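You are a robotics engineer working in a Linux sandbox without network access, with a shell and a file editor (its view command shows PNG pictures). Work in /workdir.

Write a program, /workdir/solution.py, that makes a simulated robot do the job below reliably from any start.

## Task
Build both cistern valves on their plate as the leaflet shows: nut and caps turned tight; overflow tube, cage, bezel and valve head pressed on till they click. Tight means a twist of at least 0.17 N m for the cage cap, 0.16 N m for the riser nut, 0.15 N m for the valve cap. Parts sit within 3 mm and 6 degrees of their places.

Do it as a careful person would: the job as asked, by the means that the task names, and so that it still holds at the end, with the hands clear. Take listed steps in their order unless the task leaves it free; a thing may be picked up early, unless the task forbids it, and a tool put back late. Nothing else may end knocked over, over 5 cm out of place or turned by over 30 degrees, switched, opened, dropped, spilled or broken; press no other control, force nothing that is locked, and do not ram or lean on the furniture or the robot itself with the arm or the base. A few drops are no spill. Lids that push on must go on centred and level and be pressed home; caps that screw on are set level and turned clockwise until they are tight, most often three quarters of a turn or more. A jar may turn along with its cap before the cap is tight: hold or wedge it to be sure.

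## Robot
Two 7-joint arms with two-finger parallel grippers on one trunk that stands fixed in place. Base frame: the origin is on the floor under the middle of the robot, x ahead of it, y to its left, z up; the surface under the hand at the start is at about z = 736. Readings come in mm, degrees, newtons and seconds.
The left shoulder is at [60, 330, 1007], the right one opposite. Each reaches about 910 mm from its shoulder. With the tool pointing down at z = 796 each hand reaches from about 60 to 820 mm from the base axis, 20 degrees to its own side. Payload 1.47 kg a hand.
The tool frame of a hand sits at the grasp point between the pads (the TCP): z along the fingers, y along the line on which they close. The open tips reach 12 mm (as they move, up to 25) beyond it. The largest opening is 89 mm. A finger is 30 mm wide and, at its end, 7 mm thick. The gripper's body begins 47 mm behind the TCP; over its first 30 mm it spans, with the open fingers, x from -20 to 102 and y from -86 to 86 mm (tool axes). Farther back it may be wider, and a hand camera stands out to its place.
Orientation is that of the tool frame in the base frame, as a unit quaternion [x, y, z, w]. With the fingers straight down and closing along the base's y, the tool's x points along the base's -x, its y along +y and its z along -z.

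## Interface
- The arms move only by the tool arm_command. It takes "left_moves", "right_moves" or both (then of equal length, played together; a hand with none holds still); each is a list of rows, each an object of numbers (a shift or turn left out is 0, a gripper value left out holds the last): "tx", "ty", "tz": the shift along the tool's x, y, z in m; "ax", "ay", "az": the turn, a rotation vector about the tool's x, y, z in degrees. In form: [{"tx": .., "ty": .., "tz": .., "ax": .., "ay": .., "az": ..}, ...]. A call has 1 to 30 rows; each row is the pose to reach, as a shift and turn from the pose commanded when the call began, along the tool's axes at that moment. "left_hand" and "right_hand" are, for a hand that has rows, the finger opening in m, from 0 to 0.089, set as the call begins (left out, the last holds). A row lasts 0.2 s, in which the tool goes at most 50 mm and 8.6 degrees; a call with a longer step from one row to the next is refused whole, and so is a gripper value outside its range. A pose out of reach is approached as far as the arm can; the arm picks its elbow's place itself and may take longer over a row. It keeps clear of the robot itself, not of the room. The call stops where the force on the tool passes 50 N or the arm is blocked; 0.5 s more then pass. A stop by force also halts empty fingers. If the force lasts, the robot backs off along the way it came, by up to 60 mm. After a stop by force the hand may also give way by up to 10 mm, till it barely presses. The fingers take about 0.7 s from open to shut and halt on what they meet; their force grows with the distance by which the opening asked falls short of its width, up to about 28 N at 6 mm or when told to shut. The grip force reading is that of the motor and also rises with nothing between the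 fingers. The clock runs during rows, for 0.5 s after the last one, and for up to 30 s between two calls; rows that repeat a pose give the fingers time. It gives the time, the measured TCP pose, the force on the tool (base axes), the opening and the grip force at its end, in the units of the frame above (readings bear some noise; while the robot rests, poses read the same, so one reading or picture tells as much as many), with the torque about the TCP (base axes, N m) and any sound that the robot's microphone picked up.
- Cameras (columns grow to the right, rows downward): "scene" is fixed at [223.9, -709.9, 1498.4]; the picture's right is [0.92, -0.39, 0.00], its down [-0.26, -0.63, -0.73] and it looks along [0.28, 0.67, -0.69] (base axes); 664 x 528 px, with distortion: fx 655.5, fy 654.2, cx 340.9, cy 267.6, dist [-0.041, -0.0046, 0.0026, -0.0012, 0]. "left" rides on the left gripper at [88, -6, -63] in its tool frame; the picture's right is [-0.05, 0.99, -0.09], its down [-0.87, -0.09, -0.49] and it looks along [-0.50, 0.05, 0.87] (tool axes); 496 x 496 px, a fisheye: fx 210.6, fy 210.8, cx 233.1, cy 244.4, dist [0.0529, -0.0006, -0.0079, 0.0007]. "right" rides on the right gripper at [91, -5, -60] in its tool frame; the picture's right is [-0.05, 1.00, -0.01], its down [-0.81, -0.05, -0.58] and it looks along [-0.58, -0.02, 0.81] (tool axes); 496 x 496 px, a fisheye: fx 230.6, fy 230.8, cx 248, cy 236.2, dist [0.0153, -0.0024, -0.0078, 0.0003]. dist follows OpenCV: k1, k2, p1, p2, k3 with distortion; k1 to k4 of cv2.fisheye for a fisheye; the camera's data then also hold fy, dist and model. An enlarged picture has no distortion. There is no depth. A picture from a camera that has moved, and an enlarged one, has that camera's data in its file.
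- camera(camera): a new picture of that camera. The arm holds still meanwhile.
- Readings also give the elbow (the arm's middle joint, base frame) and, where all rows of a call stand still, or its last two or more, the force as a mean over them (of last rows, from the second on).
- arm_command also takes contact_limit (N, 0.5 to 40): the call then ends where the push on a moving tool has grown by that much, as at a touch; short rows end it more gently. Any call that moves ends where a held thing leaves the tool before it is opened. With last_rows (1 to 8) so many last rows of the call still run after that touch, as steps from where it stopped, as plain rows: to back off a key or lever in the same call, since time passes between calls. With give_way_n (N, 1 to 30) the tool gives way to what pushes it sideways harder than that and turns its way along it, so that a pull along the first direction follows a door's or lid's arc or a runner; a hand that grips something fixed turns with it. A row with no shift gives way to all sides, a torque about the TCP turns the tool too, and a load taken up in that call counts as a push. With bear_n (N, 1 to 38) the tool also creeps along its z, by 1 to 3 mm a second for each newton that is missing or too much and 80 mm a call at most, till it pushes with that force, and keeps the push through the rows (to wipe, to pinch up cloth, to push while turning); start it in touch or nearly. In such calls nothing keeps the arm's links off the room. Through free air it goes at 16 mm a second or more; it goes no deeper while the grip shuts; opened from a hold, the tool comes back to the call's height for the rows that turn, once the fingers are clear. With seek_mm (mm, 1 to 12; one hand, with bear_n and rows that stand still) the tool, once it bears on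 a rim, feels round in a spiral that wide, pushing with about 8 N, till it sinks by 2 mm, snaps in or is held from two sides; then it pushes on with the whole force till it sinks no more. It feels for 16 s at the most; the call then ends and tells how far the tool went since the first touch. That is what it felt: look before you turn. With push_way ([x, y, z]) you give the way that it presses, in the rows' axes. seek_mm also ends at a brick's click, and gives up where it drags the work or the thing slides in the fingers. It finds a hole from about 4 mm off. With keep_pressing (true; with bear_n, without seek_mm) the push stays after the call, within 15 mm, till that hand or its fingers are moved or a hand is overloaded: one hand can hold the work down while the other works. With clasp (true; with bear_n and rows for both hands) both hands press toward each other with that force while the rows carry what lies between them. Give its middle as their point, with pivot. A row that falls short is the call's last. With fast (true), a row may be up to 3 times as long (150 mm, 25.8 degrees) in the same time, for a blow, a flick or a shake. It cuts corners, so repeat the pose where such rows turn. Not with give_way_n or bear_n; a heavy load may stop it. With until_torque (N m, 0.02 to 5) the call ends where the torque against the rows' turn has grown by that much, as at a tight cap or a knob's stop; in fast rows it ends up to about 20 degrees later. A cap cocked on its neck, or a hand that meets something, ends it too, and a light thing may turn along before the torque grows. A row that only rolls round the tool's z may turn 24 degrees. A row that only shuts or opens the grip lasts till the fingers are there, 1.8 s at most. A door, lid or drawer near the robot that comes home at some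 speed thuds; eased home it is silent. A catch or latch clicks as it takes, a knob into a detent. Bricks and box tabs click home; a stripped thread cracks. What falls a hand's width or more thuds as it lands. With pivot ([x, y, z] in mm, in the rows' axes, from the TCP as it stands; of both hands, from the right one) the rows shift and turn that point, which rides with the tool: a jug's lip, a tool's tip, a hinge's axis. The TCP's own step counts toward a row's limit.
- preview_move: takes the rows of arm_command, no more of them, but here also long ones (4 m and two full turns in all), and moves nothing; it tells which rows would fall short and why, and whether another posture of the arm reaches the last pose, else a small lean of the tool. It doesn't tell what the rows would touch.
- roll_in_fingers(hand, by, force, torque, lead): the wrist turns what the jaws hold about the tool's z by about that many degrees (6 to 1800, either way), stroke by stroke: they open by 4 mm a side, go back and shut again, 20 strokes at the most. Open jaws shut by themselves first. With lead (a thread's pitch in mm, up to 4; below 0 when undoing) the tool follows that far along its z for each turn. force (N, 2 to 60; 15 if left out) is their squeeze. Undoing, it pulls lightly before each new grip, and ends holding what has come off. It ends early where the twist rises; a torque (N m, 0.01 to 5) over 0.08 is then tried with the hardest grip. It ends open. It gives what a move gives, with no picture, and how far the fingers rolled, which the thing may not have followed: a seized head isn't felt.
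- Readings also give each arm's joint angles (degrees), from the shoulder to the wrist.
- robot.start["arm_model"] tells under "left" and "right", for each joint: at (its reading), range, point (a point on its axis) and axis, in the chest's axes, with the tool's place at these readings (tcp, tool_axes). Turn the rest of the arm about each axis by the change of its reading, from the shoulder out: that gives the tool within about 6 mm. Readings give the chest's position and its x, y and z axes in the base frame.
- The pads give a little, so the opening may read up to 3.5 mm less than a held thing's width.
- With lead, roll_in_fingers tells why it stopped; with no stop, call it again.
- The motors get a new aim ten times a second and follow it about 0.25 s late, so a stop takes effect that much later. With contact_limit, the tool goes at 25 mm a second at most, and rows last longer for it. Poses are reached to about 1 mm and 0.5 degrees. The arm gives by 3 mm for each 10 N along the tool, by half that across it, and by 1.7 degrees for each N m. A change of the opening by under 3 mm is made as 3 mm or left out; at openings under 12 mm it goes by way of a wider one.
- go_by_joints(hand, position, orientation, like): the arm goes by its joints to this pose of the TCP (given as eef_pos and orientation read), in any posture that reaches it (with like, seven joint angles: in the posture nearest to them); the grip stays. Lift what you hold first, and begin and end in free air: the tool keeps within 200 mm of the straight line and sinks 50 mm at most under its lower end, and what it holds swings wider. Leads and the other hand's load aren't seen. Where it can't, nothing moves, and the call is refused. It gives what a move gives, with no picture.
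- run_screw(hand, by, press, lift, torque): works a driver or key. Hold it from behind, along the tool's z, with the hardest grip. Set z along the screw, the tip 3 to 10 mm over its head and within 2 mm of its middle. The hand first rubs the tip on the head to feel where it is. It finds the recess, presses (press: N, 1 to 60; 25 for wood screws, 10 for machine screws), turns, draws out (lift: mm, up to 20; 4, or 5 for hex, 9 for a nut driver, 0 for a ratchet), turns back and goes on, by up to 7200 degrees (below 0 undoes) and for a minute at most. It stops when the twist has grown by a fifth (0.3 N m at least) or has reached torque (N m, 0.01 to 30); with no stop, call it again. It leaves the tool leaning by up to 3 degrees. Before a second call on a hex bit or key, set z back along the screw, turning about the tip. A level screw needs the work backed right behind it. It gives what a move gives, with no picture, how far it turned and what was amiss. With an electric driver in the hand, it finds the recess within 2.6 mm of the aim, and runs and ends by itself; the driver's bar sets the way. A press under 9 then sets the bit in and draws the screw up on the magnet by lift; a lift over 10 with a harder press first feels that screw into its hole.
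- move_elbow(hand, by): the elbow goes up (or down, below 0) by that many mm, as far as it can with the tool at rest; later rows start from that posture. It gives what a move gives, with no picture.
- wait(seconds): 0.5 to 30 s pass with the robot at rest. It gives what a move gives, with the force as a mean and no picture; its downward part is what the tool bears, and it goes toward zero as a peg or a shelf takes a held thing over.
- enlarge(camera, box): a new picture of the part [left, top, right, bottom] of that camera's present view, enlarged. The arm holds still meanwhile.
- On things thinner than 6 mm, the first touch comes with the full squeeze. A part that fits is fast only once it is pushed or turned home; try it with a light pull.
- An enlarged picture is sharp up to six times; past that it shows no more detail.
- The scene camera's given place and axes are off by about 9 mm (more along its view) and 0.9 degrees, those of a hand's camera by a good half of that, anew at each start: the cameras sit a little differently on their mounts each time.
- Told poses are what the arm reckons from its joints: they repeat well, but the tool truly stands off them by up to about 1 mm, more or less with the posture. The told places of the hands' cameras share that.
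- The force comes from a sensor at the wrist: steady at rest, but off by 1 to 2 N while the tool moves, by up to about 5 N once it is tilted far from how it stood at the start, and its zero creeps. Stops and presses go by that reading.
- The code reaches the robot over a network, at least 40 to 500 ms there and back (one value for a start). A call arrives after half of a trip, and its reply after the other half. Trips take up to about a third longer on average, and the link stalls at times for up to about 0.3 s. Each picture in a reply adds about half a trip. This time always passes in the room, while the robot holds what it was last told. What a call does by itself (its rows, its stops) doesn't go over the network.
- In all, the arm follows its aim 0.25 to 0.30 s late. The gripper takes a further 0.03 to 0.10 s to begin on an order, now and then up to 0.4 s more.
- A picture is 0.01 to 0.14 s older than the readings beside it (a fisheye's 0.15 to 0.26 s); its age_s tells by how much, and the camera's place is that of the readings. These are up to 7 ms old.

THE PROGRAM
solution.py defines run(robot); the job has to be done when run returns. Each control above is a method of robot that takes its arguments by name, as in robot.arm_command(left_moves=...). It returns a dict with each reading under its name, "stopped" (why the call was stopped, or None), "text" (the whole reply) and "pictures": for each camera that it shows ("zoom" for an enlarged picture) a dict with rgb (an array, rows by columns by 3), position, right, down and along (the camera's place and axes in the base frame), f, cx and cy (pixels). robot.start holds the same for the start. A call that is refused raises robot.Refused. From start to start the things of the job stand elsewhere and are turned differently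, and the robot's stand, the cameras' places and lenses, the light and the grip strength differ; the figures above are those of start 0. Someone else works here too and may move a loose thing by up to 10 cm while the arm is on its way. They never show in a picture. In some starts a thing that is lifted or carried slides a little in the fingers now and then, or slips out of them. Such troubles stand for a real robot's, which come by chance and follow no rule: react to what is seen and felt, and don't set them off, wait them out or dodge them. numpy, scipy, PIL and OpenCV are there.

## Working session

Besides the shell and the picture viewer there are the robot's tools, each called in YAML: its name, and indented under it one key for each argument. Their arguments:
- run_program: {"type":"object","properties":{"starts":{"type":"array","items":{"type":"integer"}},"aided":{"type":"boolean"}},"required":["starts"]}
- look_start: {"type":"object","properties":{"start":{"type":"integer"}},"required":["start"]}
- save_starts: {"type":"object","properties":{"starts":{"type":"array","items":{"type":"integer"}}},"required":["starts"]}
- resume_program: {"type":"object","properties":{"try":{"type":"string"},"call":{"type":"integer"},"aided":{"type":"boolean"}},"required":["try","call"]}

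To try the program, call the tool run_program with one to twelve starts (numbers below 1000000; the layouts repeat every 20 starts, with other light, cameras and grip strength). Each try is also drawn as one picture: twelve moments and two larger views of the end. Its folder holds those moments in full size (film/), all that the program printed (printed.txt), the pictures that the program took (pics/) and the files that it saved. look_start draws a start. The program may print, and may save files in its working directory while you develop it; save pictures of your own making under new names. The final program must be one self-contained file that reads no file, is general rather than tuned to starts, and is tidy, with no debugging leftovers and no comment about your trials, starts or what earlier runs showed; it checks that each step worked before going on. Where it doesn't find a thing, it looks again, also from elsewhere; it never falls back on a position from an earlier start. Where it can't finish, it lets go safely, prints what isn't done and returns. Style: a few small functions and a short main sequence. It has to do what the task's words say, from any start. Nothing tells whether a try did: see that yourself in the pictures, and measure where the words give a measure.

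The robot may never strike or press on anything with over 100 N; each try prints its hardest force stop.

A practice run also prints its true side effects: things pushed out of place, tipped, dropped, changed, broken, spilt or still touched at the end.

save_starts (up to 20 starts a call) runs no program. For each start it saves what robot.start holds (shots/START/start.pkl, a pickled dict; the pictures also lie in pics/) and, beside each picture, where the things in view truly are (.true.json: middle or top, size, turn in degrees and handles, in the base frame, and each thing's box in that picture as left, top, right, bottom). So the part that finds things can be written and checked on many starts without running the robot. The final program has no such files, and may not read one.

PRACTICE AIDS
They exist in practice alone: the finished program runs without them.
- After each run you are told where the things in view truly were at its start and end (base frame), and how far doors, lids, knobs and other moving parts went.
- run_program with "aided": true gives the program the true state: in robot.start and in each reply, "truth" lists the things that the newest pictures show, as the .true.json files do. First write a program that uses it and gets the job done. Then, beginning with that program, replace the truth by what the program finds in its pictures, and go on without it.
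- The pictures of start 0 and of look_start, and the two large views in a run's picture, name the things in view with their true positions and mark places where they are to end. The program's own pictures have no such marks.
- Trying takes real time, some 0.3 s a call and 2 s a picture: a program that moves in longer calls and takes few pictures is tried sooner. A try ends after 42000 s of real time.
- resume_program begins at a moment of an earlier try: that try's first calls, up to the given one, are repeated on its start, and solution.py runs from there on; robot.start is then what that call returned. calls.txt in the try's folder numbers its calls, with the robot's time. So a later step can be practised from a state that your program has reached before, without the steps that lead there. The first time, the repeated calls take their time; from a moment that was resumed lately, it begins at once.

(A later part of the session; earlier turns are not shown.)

```bash
cd /workdir && cat src/3_arm.py src/4_survey.py src/5_work.py
```

```text
# ---------------------------------------------------------------- the arms

OPEN = 88.0
PALM = -46.0  # along the tool, from the TCP


def fingertip(width):
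    """How far the tips reach beyond the TCP at this opening."""
    return np.sqrt(55 ** 2 - (width / 2 - 9) ** 2) - 30


@dataclass(frozen=True)
class Hand:
    """The gripper at a pose and an opening, as a set of boxes."""
    at: np.ndarray
    axes: np.ndarray
    width: float

    @property
    def boxes(self):
        half, tip = self.width / 2, fingertip(self.width)
        finger = np.array([[(-15, half, tip - 8), (15, half + 7, tip)],
                           [(-16, half, tip - 42), (16, half + 13, tip - 8)],
                           [(-18, half, -80), (18, 53 + 0.76 * half, tip - 42)]])
        rest = [[(-20, -50, -80), (29, 50, PALM)], [(-55, -45, -135), (75, 45, -80)],
                [(70, -32, -105), (116, 24, -56)], [(-55, -55, -300), (55, 55, -135)]]
        return np.vstack([finger, np.sort(finger * [1, -1, 1], 1), rest])

    @property
    def lowest(self):
        return self.at[2] + (self.boxes * self.axes[2]).min(1).sum(1).min()

    def moved(self, shift, rotation=np.eye(3)):
        return Hand(rotation @ self.at + shift, rotation @ self.axes, self.width)

    def back(self, way):
        return self.moved(-way * self.axes[:, 2])

    def opened(self, by):
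        return replace(self, width=min(OPEN, self.width + by))

    def gap(self, points, limit=40):
        """The least distance to the points; below zero if one is inside."""
        local = (points - self.at) @ self.axes
        local = local[(abs(local - [30, 0, -137]) < np.array([86, 87, 163]) + limit).all(1), None]
        low, high = self.boxes.transpose(1, 0, 2)
        out = np.maximum(low - local, local - high)
        return (norm(np.maximum(out, 0)) + np.minimum(out.max(2), 0)).min(initial=limit)

    def hides(self, points, eye):
        start, way = (eye - self.at) @ self.axes, (points - eye) @ self.axes + 1e-9
        cuts = (self.boxes[:6] + [[-1], [1]] - start) / way[:, None, None]
        return (np.maximum(cuts.min(2).max(2), 0) < np.minimum(cuts.max(2).min(2), 1)).any(1)


def pointing_down(angle, lean=0):
    """Tool axes with the camera toward the angle and the fingers leaning toward the camera's side."""
    return frame(-UP, heading(angle)) @ turn([0, lean, 0])


class Arm:
    """One arm with its camera, and what it holds."""

    def __init__(self, robot, name):
        self.robot, self.name, self.side = robot, name, 1 if name == "left" else -1
        self.shoulder = np.array([60, 330 * self.side, robot.start["chest position"][2]])
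        self.held = None  # a Body, in the tool's frame
        self.clicks = 0  # how many were heard while it moved
        self.read(robot.start)
        self.aim = self.hand  # the commanded pose, which the measured one wavers around
        self.lens = robot.start["pictures"][name]
        self.eye = (self.lens["position"] - self.hand.at) @ self.hand.axes
        self.sight = self.hand.axes.T @ camera_axes(self.lens)
        self.mount = np.zeros(6)  # how the camera truly sits: shift and turn in its own axes
        self.white = np.zeros(2)  # the tint that it gives the plate

    def read(self, reply):
        self.reply = reply
        self.hand = Hand(np.array(reply[self.name + "_eef_pos"]),
                         Rotation.from_quat(reply[self.name + "_orientation"]).as_matrix(),
                         reply[self.name + "_grip_width"])
        self.force, self.moment = np.array(reply[self.name + "_force"]), np.array(reply[self.name + "_moment"])
        self.clicks += any(word in str(reply.get("heard")) for word in ("snap", "click"))
        return reply

    def holds(self, body):
        self.held = body.moved(-self.hand.at @ self.hand.axes, self.hand.axes.T)

    @property
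    def load(self):
        return self.held and self.held.moved(self.hand.at, self.hand.axes)

    def slack(self, hand):
        """How much farther the wrist could be from the shoulder."""
        wrist = (hand.back(247).at - self.shoulder) @ hand.axes
        return 645 - np.hypot(wrist[2], norm(wrist[:2]) - 76)

    def within_reach(self, hand):
        for _ in range(4):
            hand = hand.moved(unit((hand.at - self.shoulder) * FLAT) * min(0, self.slack(hand)))
        return hand

    def bend(self, hand):
        """The angle between the forearm and the tool, with the elbow up."""
        wrist = hand.back(247).at - self.shoulder
        wrist -= 76 * frame(hand.axes[:, 2], wrist)[:, 0]
        drop = np.degrees(np.arccos(min(1, (norm(wrist) ** 2 + 351 ** 2 - 298 ** 2) / (702 * norm(wrist))))) + 13
        return norm(swing(turn(drop * unit(np.cross(UP, wrist))) @ unit(wrist), hand.axes[:, 2]))

    def attitude(self, hand):
        """The tool's lean from straight down (x, y) and its roll against the way from the shoulder."""
        lean = swing(-UP, hand.axes[:, 2])
        roll = bearing(turn(-lean) @ hand.axes[:, 0]) - bearing(hand.at - self.shoulder)
        middle = 25 * self.side * np.sign(self.reply[self.name + "_joint angles"][6])
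        return lean + UP * (middle + wrap(roll - middle))

    def between(self, start, end, shares):
        """Poses on the straight way between two, rolling the way that the wrist can."""
        a, b = [self.attitude(hand) + UP * bearing(hand.at - self.shoulder) for hand in (start, end)]
        return [Hand(start.at + s * (end.at - start.at), turn((a + s * (b - a)) * FLAT)
                     @ pointing_down(a[2] + s * (b[2] - a[2])), end.width) for s in shares]

    def path(self, *hands):
        """The rows' poses from here through the given ones."""
        poses = []
        for start, end in zip((self.aim, *hands), hands):
            tenth = self.between(start, end, [0.1])[0]
            count = int(max(norm(end.at - start.at) / 45, 10 * norm(turn_vector(start.axes.T @ tenth.axes)) / 7.5)) + 1
            poses += self.between(start, end, np.arange(1, count + 1) / count)
        return [self.within_reach(pose) for pose in poses]

    def rows(self, poses):
        at, axes = self.aim.at, self.aim.axes
        steps = [np.r_[(pose.at - at) @ axes / 1000, turn_vector(axes.T @ pose.axes)].tolist() for pose in poses]
        return {self.name + "_moves": [dict(zip(("tx", "ty", "tz", "ax", "ay", "az"), step)) for step in steps]}

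    def follow(self, poses, width=None, **options):
        """Runs through the poses; tells whether something stopped the arm."""
        if width is not None:
            options[self.name + "_hand"] = float(np.clip(width, 0, OPEN)) / 1000
        for i in range(0, len(poses), 22):
            stopped = self.read(self.robot.arm_command(**self.rows(poses[i:i + 22]), **options))["stopped"]
            self.aim = self.hand if stopped or "bear_n" in options else poses[i:i + 22][-1]
            if stopped:
                return True
        return False

    def go(self, *hands, width=None):
        poses = self.path(*hands)
        stopped = self.follow(poses + 2 * poses[-1:], width)
        miss = norm(self.hand.at - poses[-1].at)
        self.aim = self.between(self.aim, self.hand, [0.3 if miss < 2 else 1])[0]
        if stopped or miss > 8:
            raise Trouble(f"the {self.name} arm did not get where it should")

    def line(self, goal, step):
        """Poses on the straight way to the goal, so many mm apart."""
        count = int(norm(goal.at - self.aim.at) / step) + 1
        return self.between(self.aim, goal, np.arange(1, count + 1) / count)

    def feel(self, goal, force, step):
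        """Goes slowly to the goal; tells whether it touched something on the way."""
        return self.follow(self.line(goal, step), contact_limit=force)

    def grip(self, width):
        self.follow([self.aim], width)

    def press(self, force, floor=0):
        """Pushes straight down until it takes that force, clicks or the TCP is at the floor; then eases off.

        The arm bends sideways under the push, which each step makes up for.
        """
        start, rest, clicks = self.aim, self.force, self.clicks
        for _ in range(40):
            push = self.force - rest
            if self.clicks > clicks or push[2] > force or self.hand.at[2] < floor + 0.5:
                break
            sideways = (0.2 * push + 0.5 * (start.at - self.hand.at)) * FLAT
            self.follow([self.aim.moved(sideways - min(2, self.hand.at[2] - floor) * UP)])
        self.follow(self.line(start.moved((self.hand.at - start.at) * UP), 5))

    def seek(self):
        """Bears lightly and feels round until the hand sinks."""
        self.follow([self.aim] * 3, bear_n=6, seek_mm=4)

    def enlarge(self, way, spread):
        """A picture in that direction from the camera, reaching so many degrees to each side."""
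        way, lens = way @ self.hand.axes @ self.sight, self.lens
        angle = np.arctan2(norm(way[:2]), way[2])
        pixel = unit(way[:2]) * lens["f"] * angle * (1 + lens["dist"][0] * angle ** 2) + [lens["cx"], lens["cy"]]
        half = lens["f"] * np.radians(spread)
        box = np.clip(np.r_[pixel - half, pixel + half], [0, 0, 20, 20], [476, 476, 496, 496])
        picture = self.robot.enlarge(camera=self.name, box=box.astype(int).tolist())["pictures"]["zoom"]
        axes = camera_axes(picture)
        return View(cv2.GaussianBlur(picture["rgb"].astype("f"), (0, 0), 0.8),
                    picture["position"] + axes @ self.mount[:3], axes @ turn(self.mount[3:]), picture["f"],
                    np.array([picture["cx"], picture["cy"]]) - 0.5,
                    [self.hand, self.load] if self.held else [self.hand], self.white)

    def look(self, body, margin=10):
        """An enlarged picture of the place where the body should be."""
        camera = self.hand.at + self.hand.axes @ self.eye
        rays = unit(body.skin - camera)
        way = unit(rays.min(0) + rays.max(0))
        return self.enlarge(way, np.degrees(np.arccos((rays @ way).min()) + margin / norm(body.middle - camera)))

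    def overview(self, level):
        """A wide picture of the table under the camera."""
        ways = [turn([side, 0, 0]) @ turn([0, -ahead, 0]) @ -UP for side in (-29, 0, 29) for ahead in (-6, 25)]
        return mosaic([self.enlarge(way, 17.5) for way in ways], level)


def camera_axes(picture):
    return np.array([picture["right"], picture["down"], picture["along"]]).T


# ---------------------------------------------------------------- what lies where

CELL = 1.5
PLATE = grid(np.linspace(-117.3, 126.7, 50), np.linspace(-57.2, 57.2, 24), [0])  # from between its two posts
PLATE_HEIGHT = 10


def bare_table(views, ground):
    """Which of the ground points show as smooth table in some view."""
    bare = np.zeros(ground.shape[:2], bool)
    for view in views:
        edges = norm(view.sample(view.edge_map(ground[0, 0]), ground)) + 0 * view.sample(view.image, ground)[..., 0]
        labels = ndimage.label(ndimage.binary_erosion(edges < 0.15 + 3 * np.nanmedian(edges)))[0]
        bare |= ndimage.binary_dilation(labels == np.bincount(labels.ravel())[1:].argmax() + 1, iterations=2)
    return bare


def grown(mask, by):
    if by < 0:
        return ~grown(~mask, -by)
    return ndimage.distance_transform_edt(~mask) * CELL <= by


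def rests(name, scale, fallen):
    """The ways in which a part can rest on the origin."""
    upright = Body(name, np.zeros(3), UP, scale)
    return [upright] + [lying(name, scale, angle) for angle in range(0, 360 * fallen, 4 if upright.height > 60 else 8)]


def sightings(poses, views, cells, covered):
    """The likeliest places of a part among the cells: [(match, body, the view that shows it best)]."""
    found = []
    for pose in poses:
        places = cells
        for end in () if pose.upright else (pose.foot, pose.top):
            places = places[covered(places + 0.8 * end)]
        patches = (places[:, :2] // 70) @ [100, 1]
        for patch in np.unique(patches):
            shifts = places[patches == patch]
            body = pose.moved(shifts.mean(0))
            near = sorted(views, key=lambda view: norm(view.eye - body.foot))[:4]
            near = [view for view in near if view.shows(body.middle[None])[0]]
            found += [(*search(body, near[:2], shifts - shifts.mean(0)), near)] if near else []
    return [(*fit(body, near[:3], *leeway(body)), near[0]) for _, body, near in sorted(found, key=first)[-10:]]


def leeway(body):
    """How far the place and the tilt of a part on the table may be off its first guess."""
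    return ((3, 3, 0.7), 0) if body.upright else ((3, 3, 3), 5)


class Bench:
    """What is known of the table and of the things on it."""

    def __init__(self):
        self.level, self.scale = 740.0, 1.0
        self.fitted, self.loose = {}, {}
        self.clutter = self.spots = np.zeros((0, 3))

    @property
    def plate(self):
        seat, inlet = self.fitted["seat"].foot, self.fitted["inlet"].foot
        return (seat + inlet) / 2 + self.scale * PLATE @ frame(UP, seat - inlet).T

    def obstacles(self, *but):
        bodies = [body for name, body in {**self.fitted, **self.loose}.items() if name not in but]
        return np.vstack([self.clutter] + [body.skin for body in bodies])

    def home(self, step):
        """The part of this step where it belongs."""
        level = self.level + (PLATE_HEIGHT + step.level) * self.scale
        return Body(step.name, self.fitted[step.post].top * FLAT + level * UP, UP, self.scale)

    def stack(self, body):
        """The other fitted things on the same axis."""
        return [other for other in self.fitted.values()
                if other.name != body.name and norm((other.foot - body.foot) * FLAT) < 30]

    def take_stock(self, views, names):
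        """Finds the named parts in the overviews, and what else there is to keep clear of."""
        xs, ys = np.arange(190, 1040, CELL), np.arange(-750, 750, CELL)
        ground = grid(xs, ys, [self.level]).reshape(len(xs), len(ys), 3)
        bare = ~grown(grown(~bare_table(views, ground), -2), 2)
        plate = cKDTree(self.plate[:, :2]).query(ground[..., :2], distance_upper_bound=4)[0] < 4
        large = grown(grown(~bare & ~plate, -60), 64)
        covered = grown(grown(~bare & ~plate & ~large, 18), -16)
        cells, wide = ground[grown(covered, -4)], grown(covered, 3)

        def is_covered(points):
            return wide[tuple(np.clip(((points - ground[0, 0])[:, :2] / CELL).astype(int), 0, [len(xs) - 1, len(ys) - 1]).T)]

        guesses = []
        for name in names:
            poses = rests(name, self.scale, SHAPES[name].height > 95)
            for match, body, view in sightings(poses, views, cells, is_covered):
                guesses.append((match - 0.03 * view.off_colour(body) ** 2, body))
        for score, body in sorted(guesses, key=first, reverse=True):
            if score > 0.15 and body.name not in self.loose and not any(overlap(body, b) for b in self.loose.values()):
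                self.loose[body.name] = body

        known = cKDTree(np.vstack([self.plate] + [body.skin for body in self.loose.values()])[:, :2])
        odd = ground[::3, ::3][(~bare & ~large)[::3, ::3]]
        odd = odd[known.query(odd[:, :2])[0] > 14] + 13 * UP
        depth = np.cumsum(ndimage.maximum_filter1d(large, 30, 1) & (xs[:, None] > self.plate[:, 0].max()), 0) * CELL
        leaflet = (ground + 2.4 * depth[..., None] * UP)[::3, ::8][((depth > 0) & (depth < 120))[::3, ::8]]
        self.clutter = np.vstack([self.plate, odd, leaflet[abs(leaflet[:, 1] - self.plate[:, 1].mean()) < 450]])
        self.spots = ground[::16, ::16][grown(~large & ~plate, -45)[::16, ::16]]


def overlap(a, b):
    """Whether two parts would have to be in each other."""
    cores = [np.linspace(body.foot, body.top, 9)[2:-2] * FLAT for body in (a, b)]
    return norm(cores[0][:, None] - cores[1]).min() < 0.6 * (a.radius + b.radius)


# ---------------------------------------------------------------- getting about

LOOKOUTS = [(420, 140), (680, 140), (680, 440), (400, 440)]


def travel(arm, bench, goal, stay_high=False):
    """Goes up, across above everything on the table, and down to the goal."""
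    points = bench.obstacles()
    tallest = max([body.skin[:, 2].max() for body in bench.loose.values()], default=bench.level)
    tree = cKDTree(points)

    def is_free(hand):
        load = arm.held.moved(hand.at, hand.axes).skin if arm.held else hand.at[None]
        return min(hand.lowest - tallest, load[:, 2].min() - tallest, hand.gap(points), tree.query(load)[0].min()) > 14

    for height in max(arm.hand.at[2], goal.at[2]) + np.arange(0, 300, 12):
        corners = [hand.moved((height - hand.at[2]) * UP) for hand in (arm.hand, goal)]
        if all(is_free(hand) for hand in arm.between(*corners, np.linspace(0, 1, 25))):
            return arm.go(*corners, corners[1] if stay_high else goal, width=None if arm.held else goal.width)
    raise Trouble(f"no free way for the {arm.name} arm")


def make_way(arms, worker, bench):
    """Takes every arm but the working one out to its side."""
    for arm in arms:
        rest = Hand(np.array([270, 500 * arm.side, bench.level + 260]), pointing_down(20 * arm.side), OPEN)
        if arm is not worker and norm(arm.hand.at - rest.at) > 20:
            travel(arm, bench, rest)


def overview(arm, bench, x, y):
    axes = pointing_down(0, 22)
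    travel(arm, bench, Hand(np.array([x, y, bench.level + 430]) - axes @ arm.eye, axes, OPEN))
    return arm.overview(bench.level)


# ---------------------------------------------------------------- getting ready

def find_seat(arm, bench):
    """The flush valve's seat, roughly."""
    for x, y in LOOKOUTS:
        view = overview(arm, bench, x, y * arm.side)
        places = grid(np.arange(-100, 301, 100) + x, np.arange(-250, 251, 100) + y * arm.side, [bench.level + PLATE_HEIGHT])
        score, seat = max((search(Body("seat", place, UP, scale), [view], around(50, 0, 2))
                           for place in places for scale in (0.96, 1.02, 1.08)), key=first)
        if score > 0.52:
            return seat
    raise Trouble("the plate was not found")


def calibrate(arm, bench, outlet):
    """Views the seat's dark outlet from several poses, to learn how the camera sits and the kit's size."""
    arm.mount[:] = 0
    rows, sides = [], []
    roll = -1 if arm.attitude(arm.hand)[2] < 0 else 1
    for angle, *offset in ((80, 0, 0, 380), (80, 90, 60, 230), (80, -20, -70, 230), (0, 40, 0, 230),
                           (-80, -20, 70, 230), (-80, 90, -60, 230), (-80, 120, 0, 380)):
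        axes = pointing_down(bearing(outlet.foot - arm.shoulder) + roll * angle)
        arm.go(Hand(outlet.foot + axes @ (np.array(offset) * [1, 1, -1] - arm.eye), axes, OPEN))
        view = arm.look(outlet, 25)
        ray = frame(outlet.foot - view.eye, view.axes[:, 0])
        seen = search(outlet, [view], around(20, 0, 1.5))[1]
        match, seen = fit(search(seen, [view], around(3, 5) * [1, 1, 5] @ ray.T)[1], [view], (20, 20, 20))
        if match > 0.5:
            way, weigh = seen.foot - view.eye, (ray * [1, 1, 0.3]).T
            rows.append(weigh @ np.c_[view.axes, np.radians(np.cross(view.axes.T, way)).T, way, -np.eye(3, 2)])
            sides.append(weigh @ (outlet.foot - seen.foot))
    if len(rows) < 5:
        raise Trouble(f"the {arm.name} camera does not show the seat clearly")
    rows, sides = np.vstack(rows), np.concatenate(sides)
    found = least_squares(lambda x: rows @ x - sides, np.zeros(9), loss="cauchy", f_scale=0.7, x_scale="jac").x
    arm.mount[:] = found[:6]
    return replace(outlet, foot=outlet.foot + np.r_[found[7:], 0], scale=outlet.scale * (1 + found[6]))


def find_inlet(arm, outlet):
    guess = Body("inlet", outlet.foot + 126 * outlet.scale * heading(-90), UP, outlet.scale)
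    view = arm.look(guess, 70)
    match, inlet = fit(search(guess, [view], around(70, 0, 2))[1], [view], (3, 3, 0))
    if match < 0.3:
        raise Trouble("the inlet was not found")
    arm.white = view.tint(np.linspace(inlet.foot, outlet.foot, 30)[10:16])
    return inlet


def feel_plate(arm, seat, inlet):
    """Touches the plate between the two valves; gives how much higher it is than it looked."""
    place = 0.55 * inlet.foot + 0.45 * seat.foot + fingertip(0) * UP
    hand = Hand(place, pointing_down(bearing(seat.foot - inlet.foot)), 0)
    arm.go(hand.back(170), width=0)
    arm.go(hand.back(30))
    if not arm.feel(hand.back(-25), 3, 2):
        raise Trouble("the plate was not felt")
    arm.press(3)
    rise = arm.hand.at[2] - place[2]
    arm.go(hand.back(170))
    return rise


def get_ready(arms, bench):
    """Finds the plate, calibrates both cameras on it and looks the whole table over."""
    make_way(arms, arms[0], bench)
    outlet = replace(find_seat(arms[0], bench), name="outlet")
    views = []
    for arm in sorted(arms, key=lambda arm: norm(arm.shoulder - outlet.foot)):
        make_way(arms, arm, bench)
        outlet = calibrate(arm, bench, outlet)
        inlet = find_inlet(arm, outlet)
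        if not views:
            rise = feel_plate(arm, outlet, inlet)
            arm.mount[:3] -= rise * arm.sight[2]
            outlet, inlet = outlet.moved(rise * UP), inlet.moved(rise * UP)
        bench.fitted = {"outlet": outlet, "seat": replace(outlet, name="seat"), "inlet": inlet}
        bench.level, bench.scale = outlet.foot[2] - PLATE_HEIGHT * outlet.scale, outlet.scale
        views += [overview(arm, bench, x, y * arm.side) for x, y in LOOKOUTS]
    bench.take_stock(views, [step.name for step in LEAFLET])


def look_for(arms, bench, name, near):
    """Looks the table over for a part that isn't where it was, beginning near its last place."""
    bench.loose.pop(name, None)
    places = [(arm, x, y * arm.side) for arm in arms for x, y in LOOKOUTS]
    views = []
    for arm, x, y in sorted(places, key=lambda place: norm(near[:2] - place[1:] - [60, 0])):
        make_way(arms, arm, bench)
        views.append(overview(arm, bench, x, y))
        if len(views) % 2 == 0:
            bench.take_stock(views, [name])
        if name in bench.loose:
            return
    raise Trouble(f"the {name} is nowhere to be seen")
```

```bash
cd /workdir && cat src/6_hands.py src/7_fit.py; cat dev/hooks.py dev/m_a.py dev/sub.py dev/log.sh build.sh
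```

```text
# ---------------------------------------------------------------- choosing poses

def effort(arm, hand, points):
    """How awkward a pose is, for the arm's limits and for nearby things; infinite if it won't do."""
    slack, roll = min(arm.slack(hand), arm.slack(hand.moved(40 * UP))), arm.attitude(hand)[2]
    if slack < 2 or abs(roll) > 145 or arm.bend(hand) < 20:
        return np.inf
    gap = min(hand.gap(points), hand.back(25).gap(points))
    return 120 / gap + 40 / slack + (roll / 90) ** 2 if gap > 0.5 else np.inf


def carried(hand, body, goal, angle=0):
    """Where the hand is once the body in it is at the goal, turned by the angle about the vertical."""
    rotation = turn(angle * UP) @ turn(swing(body.axis, goal.axis))
    return hand.moved(goal.middle - rotation @ body.middle, rotation)


def best_carry(arm, hand, body, goal, points):
    """The least awkward way to have the body at the goal: (effort, hand)."""
    hands = [carried(hand, body, goal, angle) for angle in range(0, 360, 15)]
    return min(((effort(arm, hand.opened(10), points), hand) for hand in hands), key=first)


def grip_on(body, depth, angle, lean=0):
    """The hand with its fingers on the body and their tips that far below its top."""
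    axes = frame(body.axis, UP + [0.01, 0, 0]) @ pointing_down(angle, lean)
    width = 2 * body.scale * body.shape.radius_between((body.height - depth) / body.scale, np.inf)
    return Hand(body.top - depth * body.axis, axes, width).back(fingertip(width))


def grips(body, hold, floor):
    """Ways to take a part: (cost, the fingers' lean against its axis, the hand with its fingers on it)."""
    if body.upright:
        depth, bite, leans, sides = hold * body.scale, 0, (0, 10, 20, 30, 38, -15, -25), (0, -7, 7)
    else:
        depth, bite, leans, sides = 0.31 * body.height, 10, (-45, -37, -55, -75, -90, -105, -120, 75, 90, 105, 120, 135), (0,)
    for angle, lean, side in itertools.product(range(0, 360, 10), leans, sides):
        hand = grip_on(body, depth, angle, lean)
        hand = hand.moved(hand.axes @ [-side, 0, bite])
        if hand.axes[2, 2] < -0.5:
            short = max(0, floor - hand.lowest) / -hand.axes[2, 2]
            if short < (depth - 3 if body.upright else bite):
                yield short + 2 * abs(side), lean, hand.back(short)


def choose_grip(arms, bench, step):
    """The arm and the open hand's pose that get the part to its place with the fewest changes of grip."""
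    body, home = bench.loose[step.name], bench.home(step)
    points = bench.obstacles(step.name)
    points = points[norm(points - body.middle) < 350]
    options = []
    for arm in arms:
        reaches = arm.slack(Hand(home.foot + (entry(bench, home) + body.height) * UP, pointing_down(0), 0)) > 12
        for cost, lean, hand in grips(body, step.hold, bench.level + 2):
            if body.upright:
                cost += 0 if reaches and lean == 0 else 80 + abs(lean)
            else:
                cost += 10 * hand.axes[2, 2] + 30 * abs(hand.axes[2, 1]) + (80 if abs(lean) > 55 else 0)
            options += [(cost + extra + effort(arm, hand.opened(room), points), arm, hand, room)
                        for room, extra in ((14, 0), (7, 10))]
    cost, *choice = min(options, key=first)
    if cost == np.inf:
        raise Trouble(f"no way to take the {step.name}")
    return choice


def entry(bench, home):
    """How far above its home a part is clear of everything on its valve."""
    return max(other.top[2] for other in bench.stack(home)) - home.foot[2]


# ---------------------------------------------------------------- handling

def measure(arm, bench, body, hover, reach, shift, tilt, others=()):
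    """Finds a body from straight above and from the hover pose, where the arm then is: (match, body)."""
    travel(arm, bench, hover.moved((body.middle - hover.at - hover.axes @ arm.eye) * FLAT), stay_high=True)
    above = arm.look(body)
    travel(arm, bench, hover)
    near = arm.look(body)
    match, body = locate(body, [above, near], around(reach), shift, tilt, others)
    if body.upright:
        body = fit(body, [above], (1, 1, 0), tilt / 2, others)[1]
    still, body = fit(body, [near], (1, 0.1, 0.2), tilt / 4, others)
    return min(match, 2 * still), body


def pick(arm, bench, body, hand, room):
    hover = hand.opened(room).back(25 + (body.top[2] - hand.lowest if body.upright else 35))
    match, seen = measure(arm, bench, body, hover, 8, *leeway(body))
    if match < 0.35:
        raise Trouble(f"the {body.name} is not where it was")
    hand = carried(hand, body, seen)
    arm.go(hand.back(12))
    arm.feel(hand, 4, 3)
    arm.grip(hand.width - RUBBER.get(body.name, hand.width))
    if abs(arm.hand.width - hand.width + 0.8 * RUBBER.get(body.name, 1)) > 3:
        raise Trouble(f"the fingers missed the {body.name}")
    arm.holds(seen)
    flat = max(0, 1 - (arm.hand.width + 0.7) / hand.width) * (body.name in RUBBER)
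    arm.held = replace(arm.held, foot=arm.held.foot * [1, 0, 1], axis=unit(arm.held.axis * [1, 0, 1]), squash=(0, flat, 0))
    del bench.loose[body.name]
    arm.go(arm.aim.moved(30 * UP))
    check_load(arm)


def check_load(arm):
    """Measures how the part sits in the fingers."""
    match, seen = locate(arm.load, [arm.look(arm.load)], around(0, 10, 0.5), (1, 0.3, 0.15), 1)
    if match < 0.35:
        raise Trouble(f"the {seen.name} is no longer in the fingers")
    arm.holds(seen)


def release(arm, rise):
    body, arm.held = replace(arm.load, squash=(0, 0, 0)), None
    arm.grip(arm.hand.width + 9 + RUBBER.get(body.name, 0))
    arm.go(arm.aim.back(rise))
    return body


def set_down(arm, bench, helper):
    """Puts the held part on a free spot near the helping arm, upright if the grip allows it."""
    body, points = arm.load, bench.obstacles()
    room = cKDTree(points[:, :2]).query(bench.spots[:, :2])[0]
    far = sum(np.maximum(0, abs(norm((bench.spots - a.shoulder) * FLAT) - 520) - 90) for a in (arm, helper))
    spots = bench.spots[np.argsort(far - np.minimum(room, 110) + 0.05 * norm(bench.spots - body.middle))[:12]]
    options = []
    for spot in spots:
        goal = replace(body, foot=spot, axis=UP if arm.held.axis[2] < -0.5 else body.axis)
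        goal = goal.moved((spot - goal.middle) * FLAT + (0 if goal.upright else lying(body.name, body.scale, 0).foot[2]) * UP)
        options.append(best_carry(arm, arm.hand, body, goal, points))
    cost, hand = min(options, key=first)
    if cost == np.inf:
        raise Trouble(f"no room to set the {body.name} down")
    travel(arm, bench, hand.moved(8 * UP))
    if not arm.feel(hand.moved(-8 * UP), 3, 1):
        raise Trouble(f"the {body.name} did not meet the table")
    body = release(arm, 75)
    bench.loose[body.name] = replace(body, foot=body.foot * FLAT + bench.level * UP, axis=UP) if body.upright else body


def fetch(arms, bench, step):
    """Gets the part into the fingers of an arm that can fit it, upright and taken from above."""
    for _ in range(4):
        arm, hand, room = choose_grip(arms, bench, step)
        make_way(arms, arm, bench)
        pick(arm, bench, bench.loose[step.name], hand, room)
        home = bench.home(step)
        if arm.held.axis[2] < -0.99 and approach(arm, bench, home)[0] < np.inf:
            return arm
        set_down(arm, bench, min(arms, key=lambda arm: norm(arm.shoulder - home.foot)))
    raise Trouble(f"the {step.name} could not be brought to its valve")


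def approach(arm, bench, home):
    """The hand's pose with the part at home, by a way that the arm can go: (effort, hand)."""
    cost, hand = best_carry(arm, arm.hand, arm.load, home, bench.obstacles(*[body.name for body in bench.stack(home)]))
    return cost if arm.slack(hand.moved((entry(bench, home) + 20) * UP)) > 0 else np.inf, hand


# ---------------------------------------------------------------- fitting

def lower(arm, hand, end, *careful):
    """Feels down to a height above the hand's pose, slowest near the careful heights; tells if it touched."""
    heights = [arm.aim.at[2] - hand.at[2]]
    while heights[-1] > end:
        heights.append(max(end, heights[-1] - (1 if any(-3 < heights[-1] - z < 8 for z in careful) else 3)))
    return arm.follow([hand.moved(z * UP) for z in heights], contact_limit=3)


def lowest_way(bench, body, hand, wanted):
    """How near the hand can come to the wanted height above its pose without meeting the body's valve."""
    stack = np.vstack([other.skin for other in bench.stack(body)])
    return next((z for z in np.arange(wanted, 100, 0.5) if hand.moved(z * UP).gap(stack) > 0.5), 100)


def put_on(arm, bench, step):
    """Centres the held part over its post and pushes it down as far as the hand can go."""
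    home, post = bench.home(step), bench.fitted[step.post]
    rise = entry(bench, home)
    hover = approach(arm, bench, home)[1].moved((rise + 20) * UP)
    match, seen = measure(arm, bench, post, hover, 4, (2, 2, 0.7), 0.4 * (post.height > 80), bench.stack(post))
    if match < 0.3:
        raise Trouble(f"the {post.name} is not in its place")
    check_load(arm)
    hand = carried(arm.hand, arm.load, home)
    low = lowest_way(bench, home, hand, -4)
    hand = hand.moved(seen.top - post.top)
    arm.go(hand.moved((rise + 2) * UP))
    if step.name == "cone washer":  # it only slides down the inlet when it is round again
        arm.grip(2 * home.radius - 1)
        lower(arm, hand, rise - 4, rise)
    elif lower(arm, hand, low, rise, post.top[2] - home.foot[2], 0):
        if arm.load.foot[2] > seen.top[2] - 3 and step.name != "outlet seal":
            arm.seek()
        arm.press(min(step.push, 28), hand.at[2] + low)
    print(' put_on',arm.load.foot-home.foot,'low',low,'rise %.1f'%rise)
    release(arm, 30 + step.hold)


def inspect(arm, bench, step):
    """Where on its valve the part now sits."""
    home = bench.home(step)
    rise = entry(bench, home) + 2
    view = arm.look(home.moved(rise / 2 * UP), 6 + rise / 3)
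    match, seen = locate(home, [view], grid([0], [0], np.arange(-3, rise, 0.5)), (1, 0.3, 3), 2, bench.stack(home))
    print(' after %.2f col %.1f'%(match,view.off_colour(seen, bench.stack(home))),seen.foot-home.foot,'level %.1f'%((seen.foot[2]-bench.level)/bench.scale-10))
    if match < 0.35 or view.off_colour(seen, bench.stack(home)) > 6:
        raise Trouble(f"the {step.name} is not on its valve")
    return replace(home, foot=home.foot * FLAT + seen.foot * UP)


def push_on_top(arm, bench, step, body):
    """Presses a part down with the fingertips on its rim."""
    rim = body.scale * body.shape.corner[body.shape.corner[:, 1] == body.shape.height, 0].min()
    width, points = 2 * rim + (-3 if step.clicks else 2.5), bench.obstacles(*[b.name for b in bench.stack(body)])
    hands = [Hand(body.top, pointing_down(angle), width).back(fingertip(width)) for angle in range(0, 360, 15)]
    hand = min(hands, key=lambda hand: effort(arm, hand, points))
    low = lowest_way(bench, body, hand, bench.home(step).foot[2] - body.foot[2] - 4)
    travel(arm, bench, hand.moved(10 * UP))
    if lower(arm, hand, low, 0, low + 4):
        arm.press(step.push + 4, hand.at[2] + low)
    arm.go(hand.moved((40 + entry(bench, body) - body.height) * UP))
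    arm.grip(2 * body.radius + 10)


def strokes(arms, bench, body):
    """The longest easy clockwise stroke on a cap or nut: (arm, the hand's first pose, degrees)."""
    points, options = bench.obstacles(body.name), []
    points = points[norm(points - body.middle) < 350]
    for arm, lean in itertools.product(arms, (0, 30, 35, 40)):
        hands = [grip_on(body, body.height - 3 - lean / 6, angle, lean) for angle in range(360, 0, -10)]
        costs = np.array(2 * [effort(arm, hand.opened(10), points) for hand in hands])
        options += [(costs[i:i + n + 1].max() / 2 + 600 / n + lean / 2, arm, hands[i], 10 * n)
                    for i in range(36) for n in range(3, 19)]
    cost, *choice = min(options, key=first)
    if cost == np.inf:
        raise Trouble(f"no way to turn the {body.name}")
    return choice


def twist(arm, centre):
    """The torque on the hand about the vertical through the centre."""
    return (arm.moment + np.cross(arm.hand.at - centre, arm.force) / 1000)[2]


def turned(hand, centre, angle, pitch=0):
    """The hand's pose after a clockwise turn about the vertical through the centre."""
    return hand.moved(-centre).moved(centre - pitch * angle / 360 * UP, turn(-angle * UP))


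def screw(arms, bench, step, body):
    """Turns a cap or nut down, stroke by stroke, until it is tight."""
    home = bench.home(step)
    arm, start, stroke = strokes(arms, bench, home)
    print(' strokes',arm.name,arm.attitude(start),stroke)
    make_way(arms, arm, bench)
    start = start.moved(body.foot - home.foot).opened(10)
    travel(arm, bench, start.moved(20 * UP))
    arm.feel(start, 4, 4)
    arm.robot.loud=False
    for _ in range(1100 // stroke):
        arm.go(start)
        rest, idle = arm.force, twist(arm, home.foot)
        arm.grip(0)
        for a in range(0, stroke, 10):
            arm.follow([turned(arm.aim, home.foot, angle, PITCH).moved(0.2*(arm.force-rest-2*UP)) for angle in (3.3,6.6,10)], until_torque=0.15)
            print('   ',a,'z %.1f'%(arm.hand.at[2]-start.at[2]),arm.force-rest,'tw %.2f'%(twist(arm, home.foot)-idle),(arm.reply['stopped'] or '')[20:90])
            if arm.reply['stopped'] or twist(arm, home.foot)-idle>.12:
                for k in range(30):
                    arm.follow([turned(arm.aim, home.foot, 1.5, PITCH)])
                    print('     t %.1f'%bearing(arm.hand.axes[:,0]),'z %.1f'%(arm.hand.at[2]-start.at[2]),arm.force-rest,'tw %.2f'%(twist(arm, home.foot)-idle),arm.reply.get('heard',''))
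                    if twist(arm, home.foot)-idle>.3: break
                arm.grip(start.width); arm.go(arm.aim.moved(50*UP))
                return arm
        arm.grip(start.width)
        start = start.moved((arm.aim.at - start.at) * UP)
        arm.follow([turned(start, home.foot, angle) for angle in np.arange(stroke, 0, -7.5)])
    raise Trouble(f"the {step.name} does not get tight")

# ======================= dev hooks
import pickle, time, traceback, io, sys
np.set_printoptions(precision=2,suppress=True,linewidth=200)
class Spy:
    def __init__(s,robot,n=0): s.r=robot; s.start=robot.start; s.Refused=robot.Refused; s.n=n; s.clock=0; s.loud=False
    def __getattr__(s,name):
        f=getattr(s.r,name)
        def call(**kw):
            r=f(**kw); s.n+=1; s.clock=r.get('clock',s.clock); s.last=r
            if name in('arm_command','roll_in_fingers','wait'):
                a=kw.get('hand') or ('left' if 'left_moves' in kw else 'right' if 'right_moves' in kw else s.a); s.a=a
                o={k:(round(v,4) if isinstance(v,float) else v) for k,v in kw.items() if not k.endswith('_moves') and k!='pivot'}
                extra={k:v for k,v in r.items() if not k.startswith(('left','right','chest','stopped')) and k not in('text','pictures','clock')}
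                if extra or s.loud or (o and (len(o)>1 or 'contact_limit' in o or len(kw.get(a+'_moves',[]))<3 or not list(o)[0].endswith('_hand'))) or r['stopped'] or 'sound' in r['text']:
                    extra={k:v for k,v in r.items() if not k.startswith(('left','right','chest')) and k not in('text','pictures','clock') and not k.startswith('stopped')}
                    print(f'  #{s.n} {s.clock:.0f}s',name[:4],a[0],o,len(kw.get(a+'_moves',[])),r[a+'_eef_pos'],'F',r[a+'_force'],'M',r[a+'_moment'],'w',r[a+'_grip_width'],r[a+'_grip_force'],(r['stopped'] or '')[:75],extra or '')
            return r
        return call
REC=[]; CLS={c.__name__:c for c in (Body,Hand,View,Bench,Step)}
class Pk(pickle.Pickler):
    def persistent_id(s,o): return o.__name__ if isinstance(o,type) and o.__name__ in CLS else None
class Unpk(pickle.Unpickler):
    def persistent_load(s,n): return CLS[n]
def dump(o,f):
    with open(f,'wb') as h: Pk(h).dump(o)
def undump(f): return Unpk(open(f,'rb')).load()
def bs(b): return f'{b.name} {b.foot} ax{np.degrees(b.axis[:2]) if b.upright else b.axis} s{b.scale:.3f}'
def wrapf(owner,name,after):
    g=owner if isinstance(owner,dict) else None
    f=g[name] if g else getattr(owner,name)
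    def w(*a,**k):
        r=f(*a,**k); after(r,*a,**k); return r
    if g: g[name]=w
    else: setattr(owner,name,w)
def _enl(v,arm,*a):
    v.n=arm.robot.n; REC.append(('view',v.n,replace(v,image=cv2.imencode('.png',arm.robot.last['pictures']['zoom']['rgb'])[1]),arm.name))
def _ov(v,arm,level): v.n=-arm.robot.n; REC.append(('mosaic',v.n,level))
def _fit(r,body,views,*a,**k):
    if all(v.n>0 for v in views):
        REC.append(('fit',[v.n for v in views],body,r,a,k))
        if sys._getframe(2).f_code.co_name!='locate': print('  fit',[v.n for v in views],f'{r[0]:.2f}',bs(r[1]))
def _stock(r,bench,views,*a,**k):
    REC.append(('stock',[v.n for v in views],dict(bench.__dict__,loose=dict(bench.loose),fitted=dict(bench.fitted))))
    print('stock',len(bench.loose),'level %.1f scale %.3f'%(bench.level,bench.scale),'; '.join(f'{b.name} {b.middle.round()}' for b in bench.loose.values()))
def hook():
    G=globals()
    wrapf(Arm,'enlarge',_enl); wrapf(Arm,'overview',_ov); wrapf(G,'fit',_fit); wrapf(Bench,'take_stock',_stock)
    _p=Arm.press
    def press(arm,*a):
        z=[]; f=arm.follow
        def fo(*a,**k):
            r=f(*a,**k); z.append('%.1f:%.0f(%.0f)%s'%(arm.hand.at[2],arm.force[2],norm(arm.force[:2]),arm.reply.get('heard',''))); return r
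        arm.follow=fo; p=arm.hand.at
        try: return _p(arm,*a)
        finally: del arm.follow; print('  press #%d'%arm.robot.n,np.array(a),' '.join(z),'drift',(arm.hand.at-p)[:2])
    Arm.press=press
    wrapf(G,'locate',lambda r,b,vs,*a:(REC.append(('locate',[v.n for v in vs],b,r,a)),print('  fit loc',[v.n for v in vs],'%.2f'%r[0],bs(r[1]),r[1].foot-b.foot)))
    wrapf(G,'calibrate',lambda r,arm,*a:print('cal',arm.name,arm.mount,bs(r)))
    wrapf(G,'least_squares',lambda r,*a,**k:print('  resid',r.fun.reshape(-1,3).T))
    wrapf(G,'feel_plate',lambda r,*a:print('rise',r))
    wrapf(G,'choose_grip',lambda r,arms,*a:print(' grip',r[0].name,r[1].at,r[0].attitude(r[1]),'w %.1f'%r[1].width,r[2]))
    wrapf(G,'check_load',lambda r,arm,*a:print('  held',arm.held.foot,np.degrees(arm.held.axis[:2]),'q',arm.reply[arm.name+'_joint angles']))
def save(robot,arms,bench,tag):
    dump((robot.n,[{k:v for k,v in a.__dict__.items() if k not in('robot','reply')} for a in arms],bench),f'state{robot.n}.pkl')
    print(f'== {tag} at call {robot.n}, {robot.clock:.0f}s',flush=True)
def begin(robot,state=None):
    hook(); robot=Spy(robot)
    if state is None:
        arms,bench=[Arm(robot,'left'),Arm(robot,'right')],Bench(); get_ready(arms,bench)
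    else:
        robot.n,ds,bench=undump(state); arms=[]
        r=robot.start if 'left_eef_pos' in robot.start and 'right_eef_pos' in robot.start else None
        if r is None: robot.a='left'; r=robot.wait(seconds=.5)
        for d in ds:
            a=Arm.__new__(Arm); a.__dict__.update(d); a.robot=robot; a.clicks=0; a.read(r); arms.append(a)
    return robot,arms,bench
STATE='/workdir/runs/017_start1/state251.pkl'; PITCH=0; N=19
def run(robot):
    try:
        robot,arms,bench=begin(robot,STATE)
        for step in LEAFLET[:N]:
            if step.name in bench.fitted: continue
            save(robot,arms,bench,step.name)
            try: arm=fetch(arms,bench,step)
            except Trouble as t:
                print(t); look_for(arms,bench,step.name,bench.loose[step.name].middle); arm=fetch(arms,bench,step)
            n=arm.clicks
            put_on(arm,bench,step)
            b=inspect(arm,bench,step)
            if step.clicks and arm.clicks==n: push_on_top(arm,bench,step,b); inspect(arm,bench,step)
            if step.torque: save(robot,arms,bench,'screw'); inspect(screw(arms,bench,step,b),bench,step)
            bench.fitted[step.name]=bench.home(step)
        save(robot,arms,bench,'end')
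    except Trouble:
        print(robot.last['text']); traceback.print_exc(file=sys.stdout)
    finally: dump(REC,'rec.pkl'); print(' '*4000)
def sub(f,a,b):
    import glob
    f=glob.glob(f'/workdir/src/{f}*')[0] if not '/' in f else '/workdir/'+f
    s=open(f).read(); assert s.count(a)==1,(f,a,s.count(a)); open(f,'w').write(s.replace(a,b))
#!/bin/bash
# log.sh RUN PATTERN [n] [exclude] : print the log from the first line that matches
f=$(ls -d /workdir/runs/$1 | head -1)/printed.txt
sed -n "/$2/,\$p" $f | grep -v '^ *$' | grep -v '^right[_ ]\|^chest\|^left[_ ]\|^clock\|\^\^\|~~~\|^Traceback\|^    [a-z]' | grep -v "${4:-XXXX}" | sed 's/ (\(left\|right\) hand): the force on the tool changed by as much a.*//; s/stopped in row/stop/; s/contact_limit/cl/; s/ s[01]\.[0-9]*$//; s/  */ /g; s/ q \[.*//; s/\[ /[/g; s/File "solution.py", //' | head -${3:-60} | cut -c1-260
#!/bin/bash
# build.sh [dev main file]
cd /workdir; cat src/[0-9]_*.py > solution.py
if [ -n "$1" ]; then cat dev/hooks.py "$@" >> solution.py; fi
python -c "import runpy; runpy.run_path('/workdir/solution.py')" && wc -l solution.py
```

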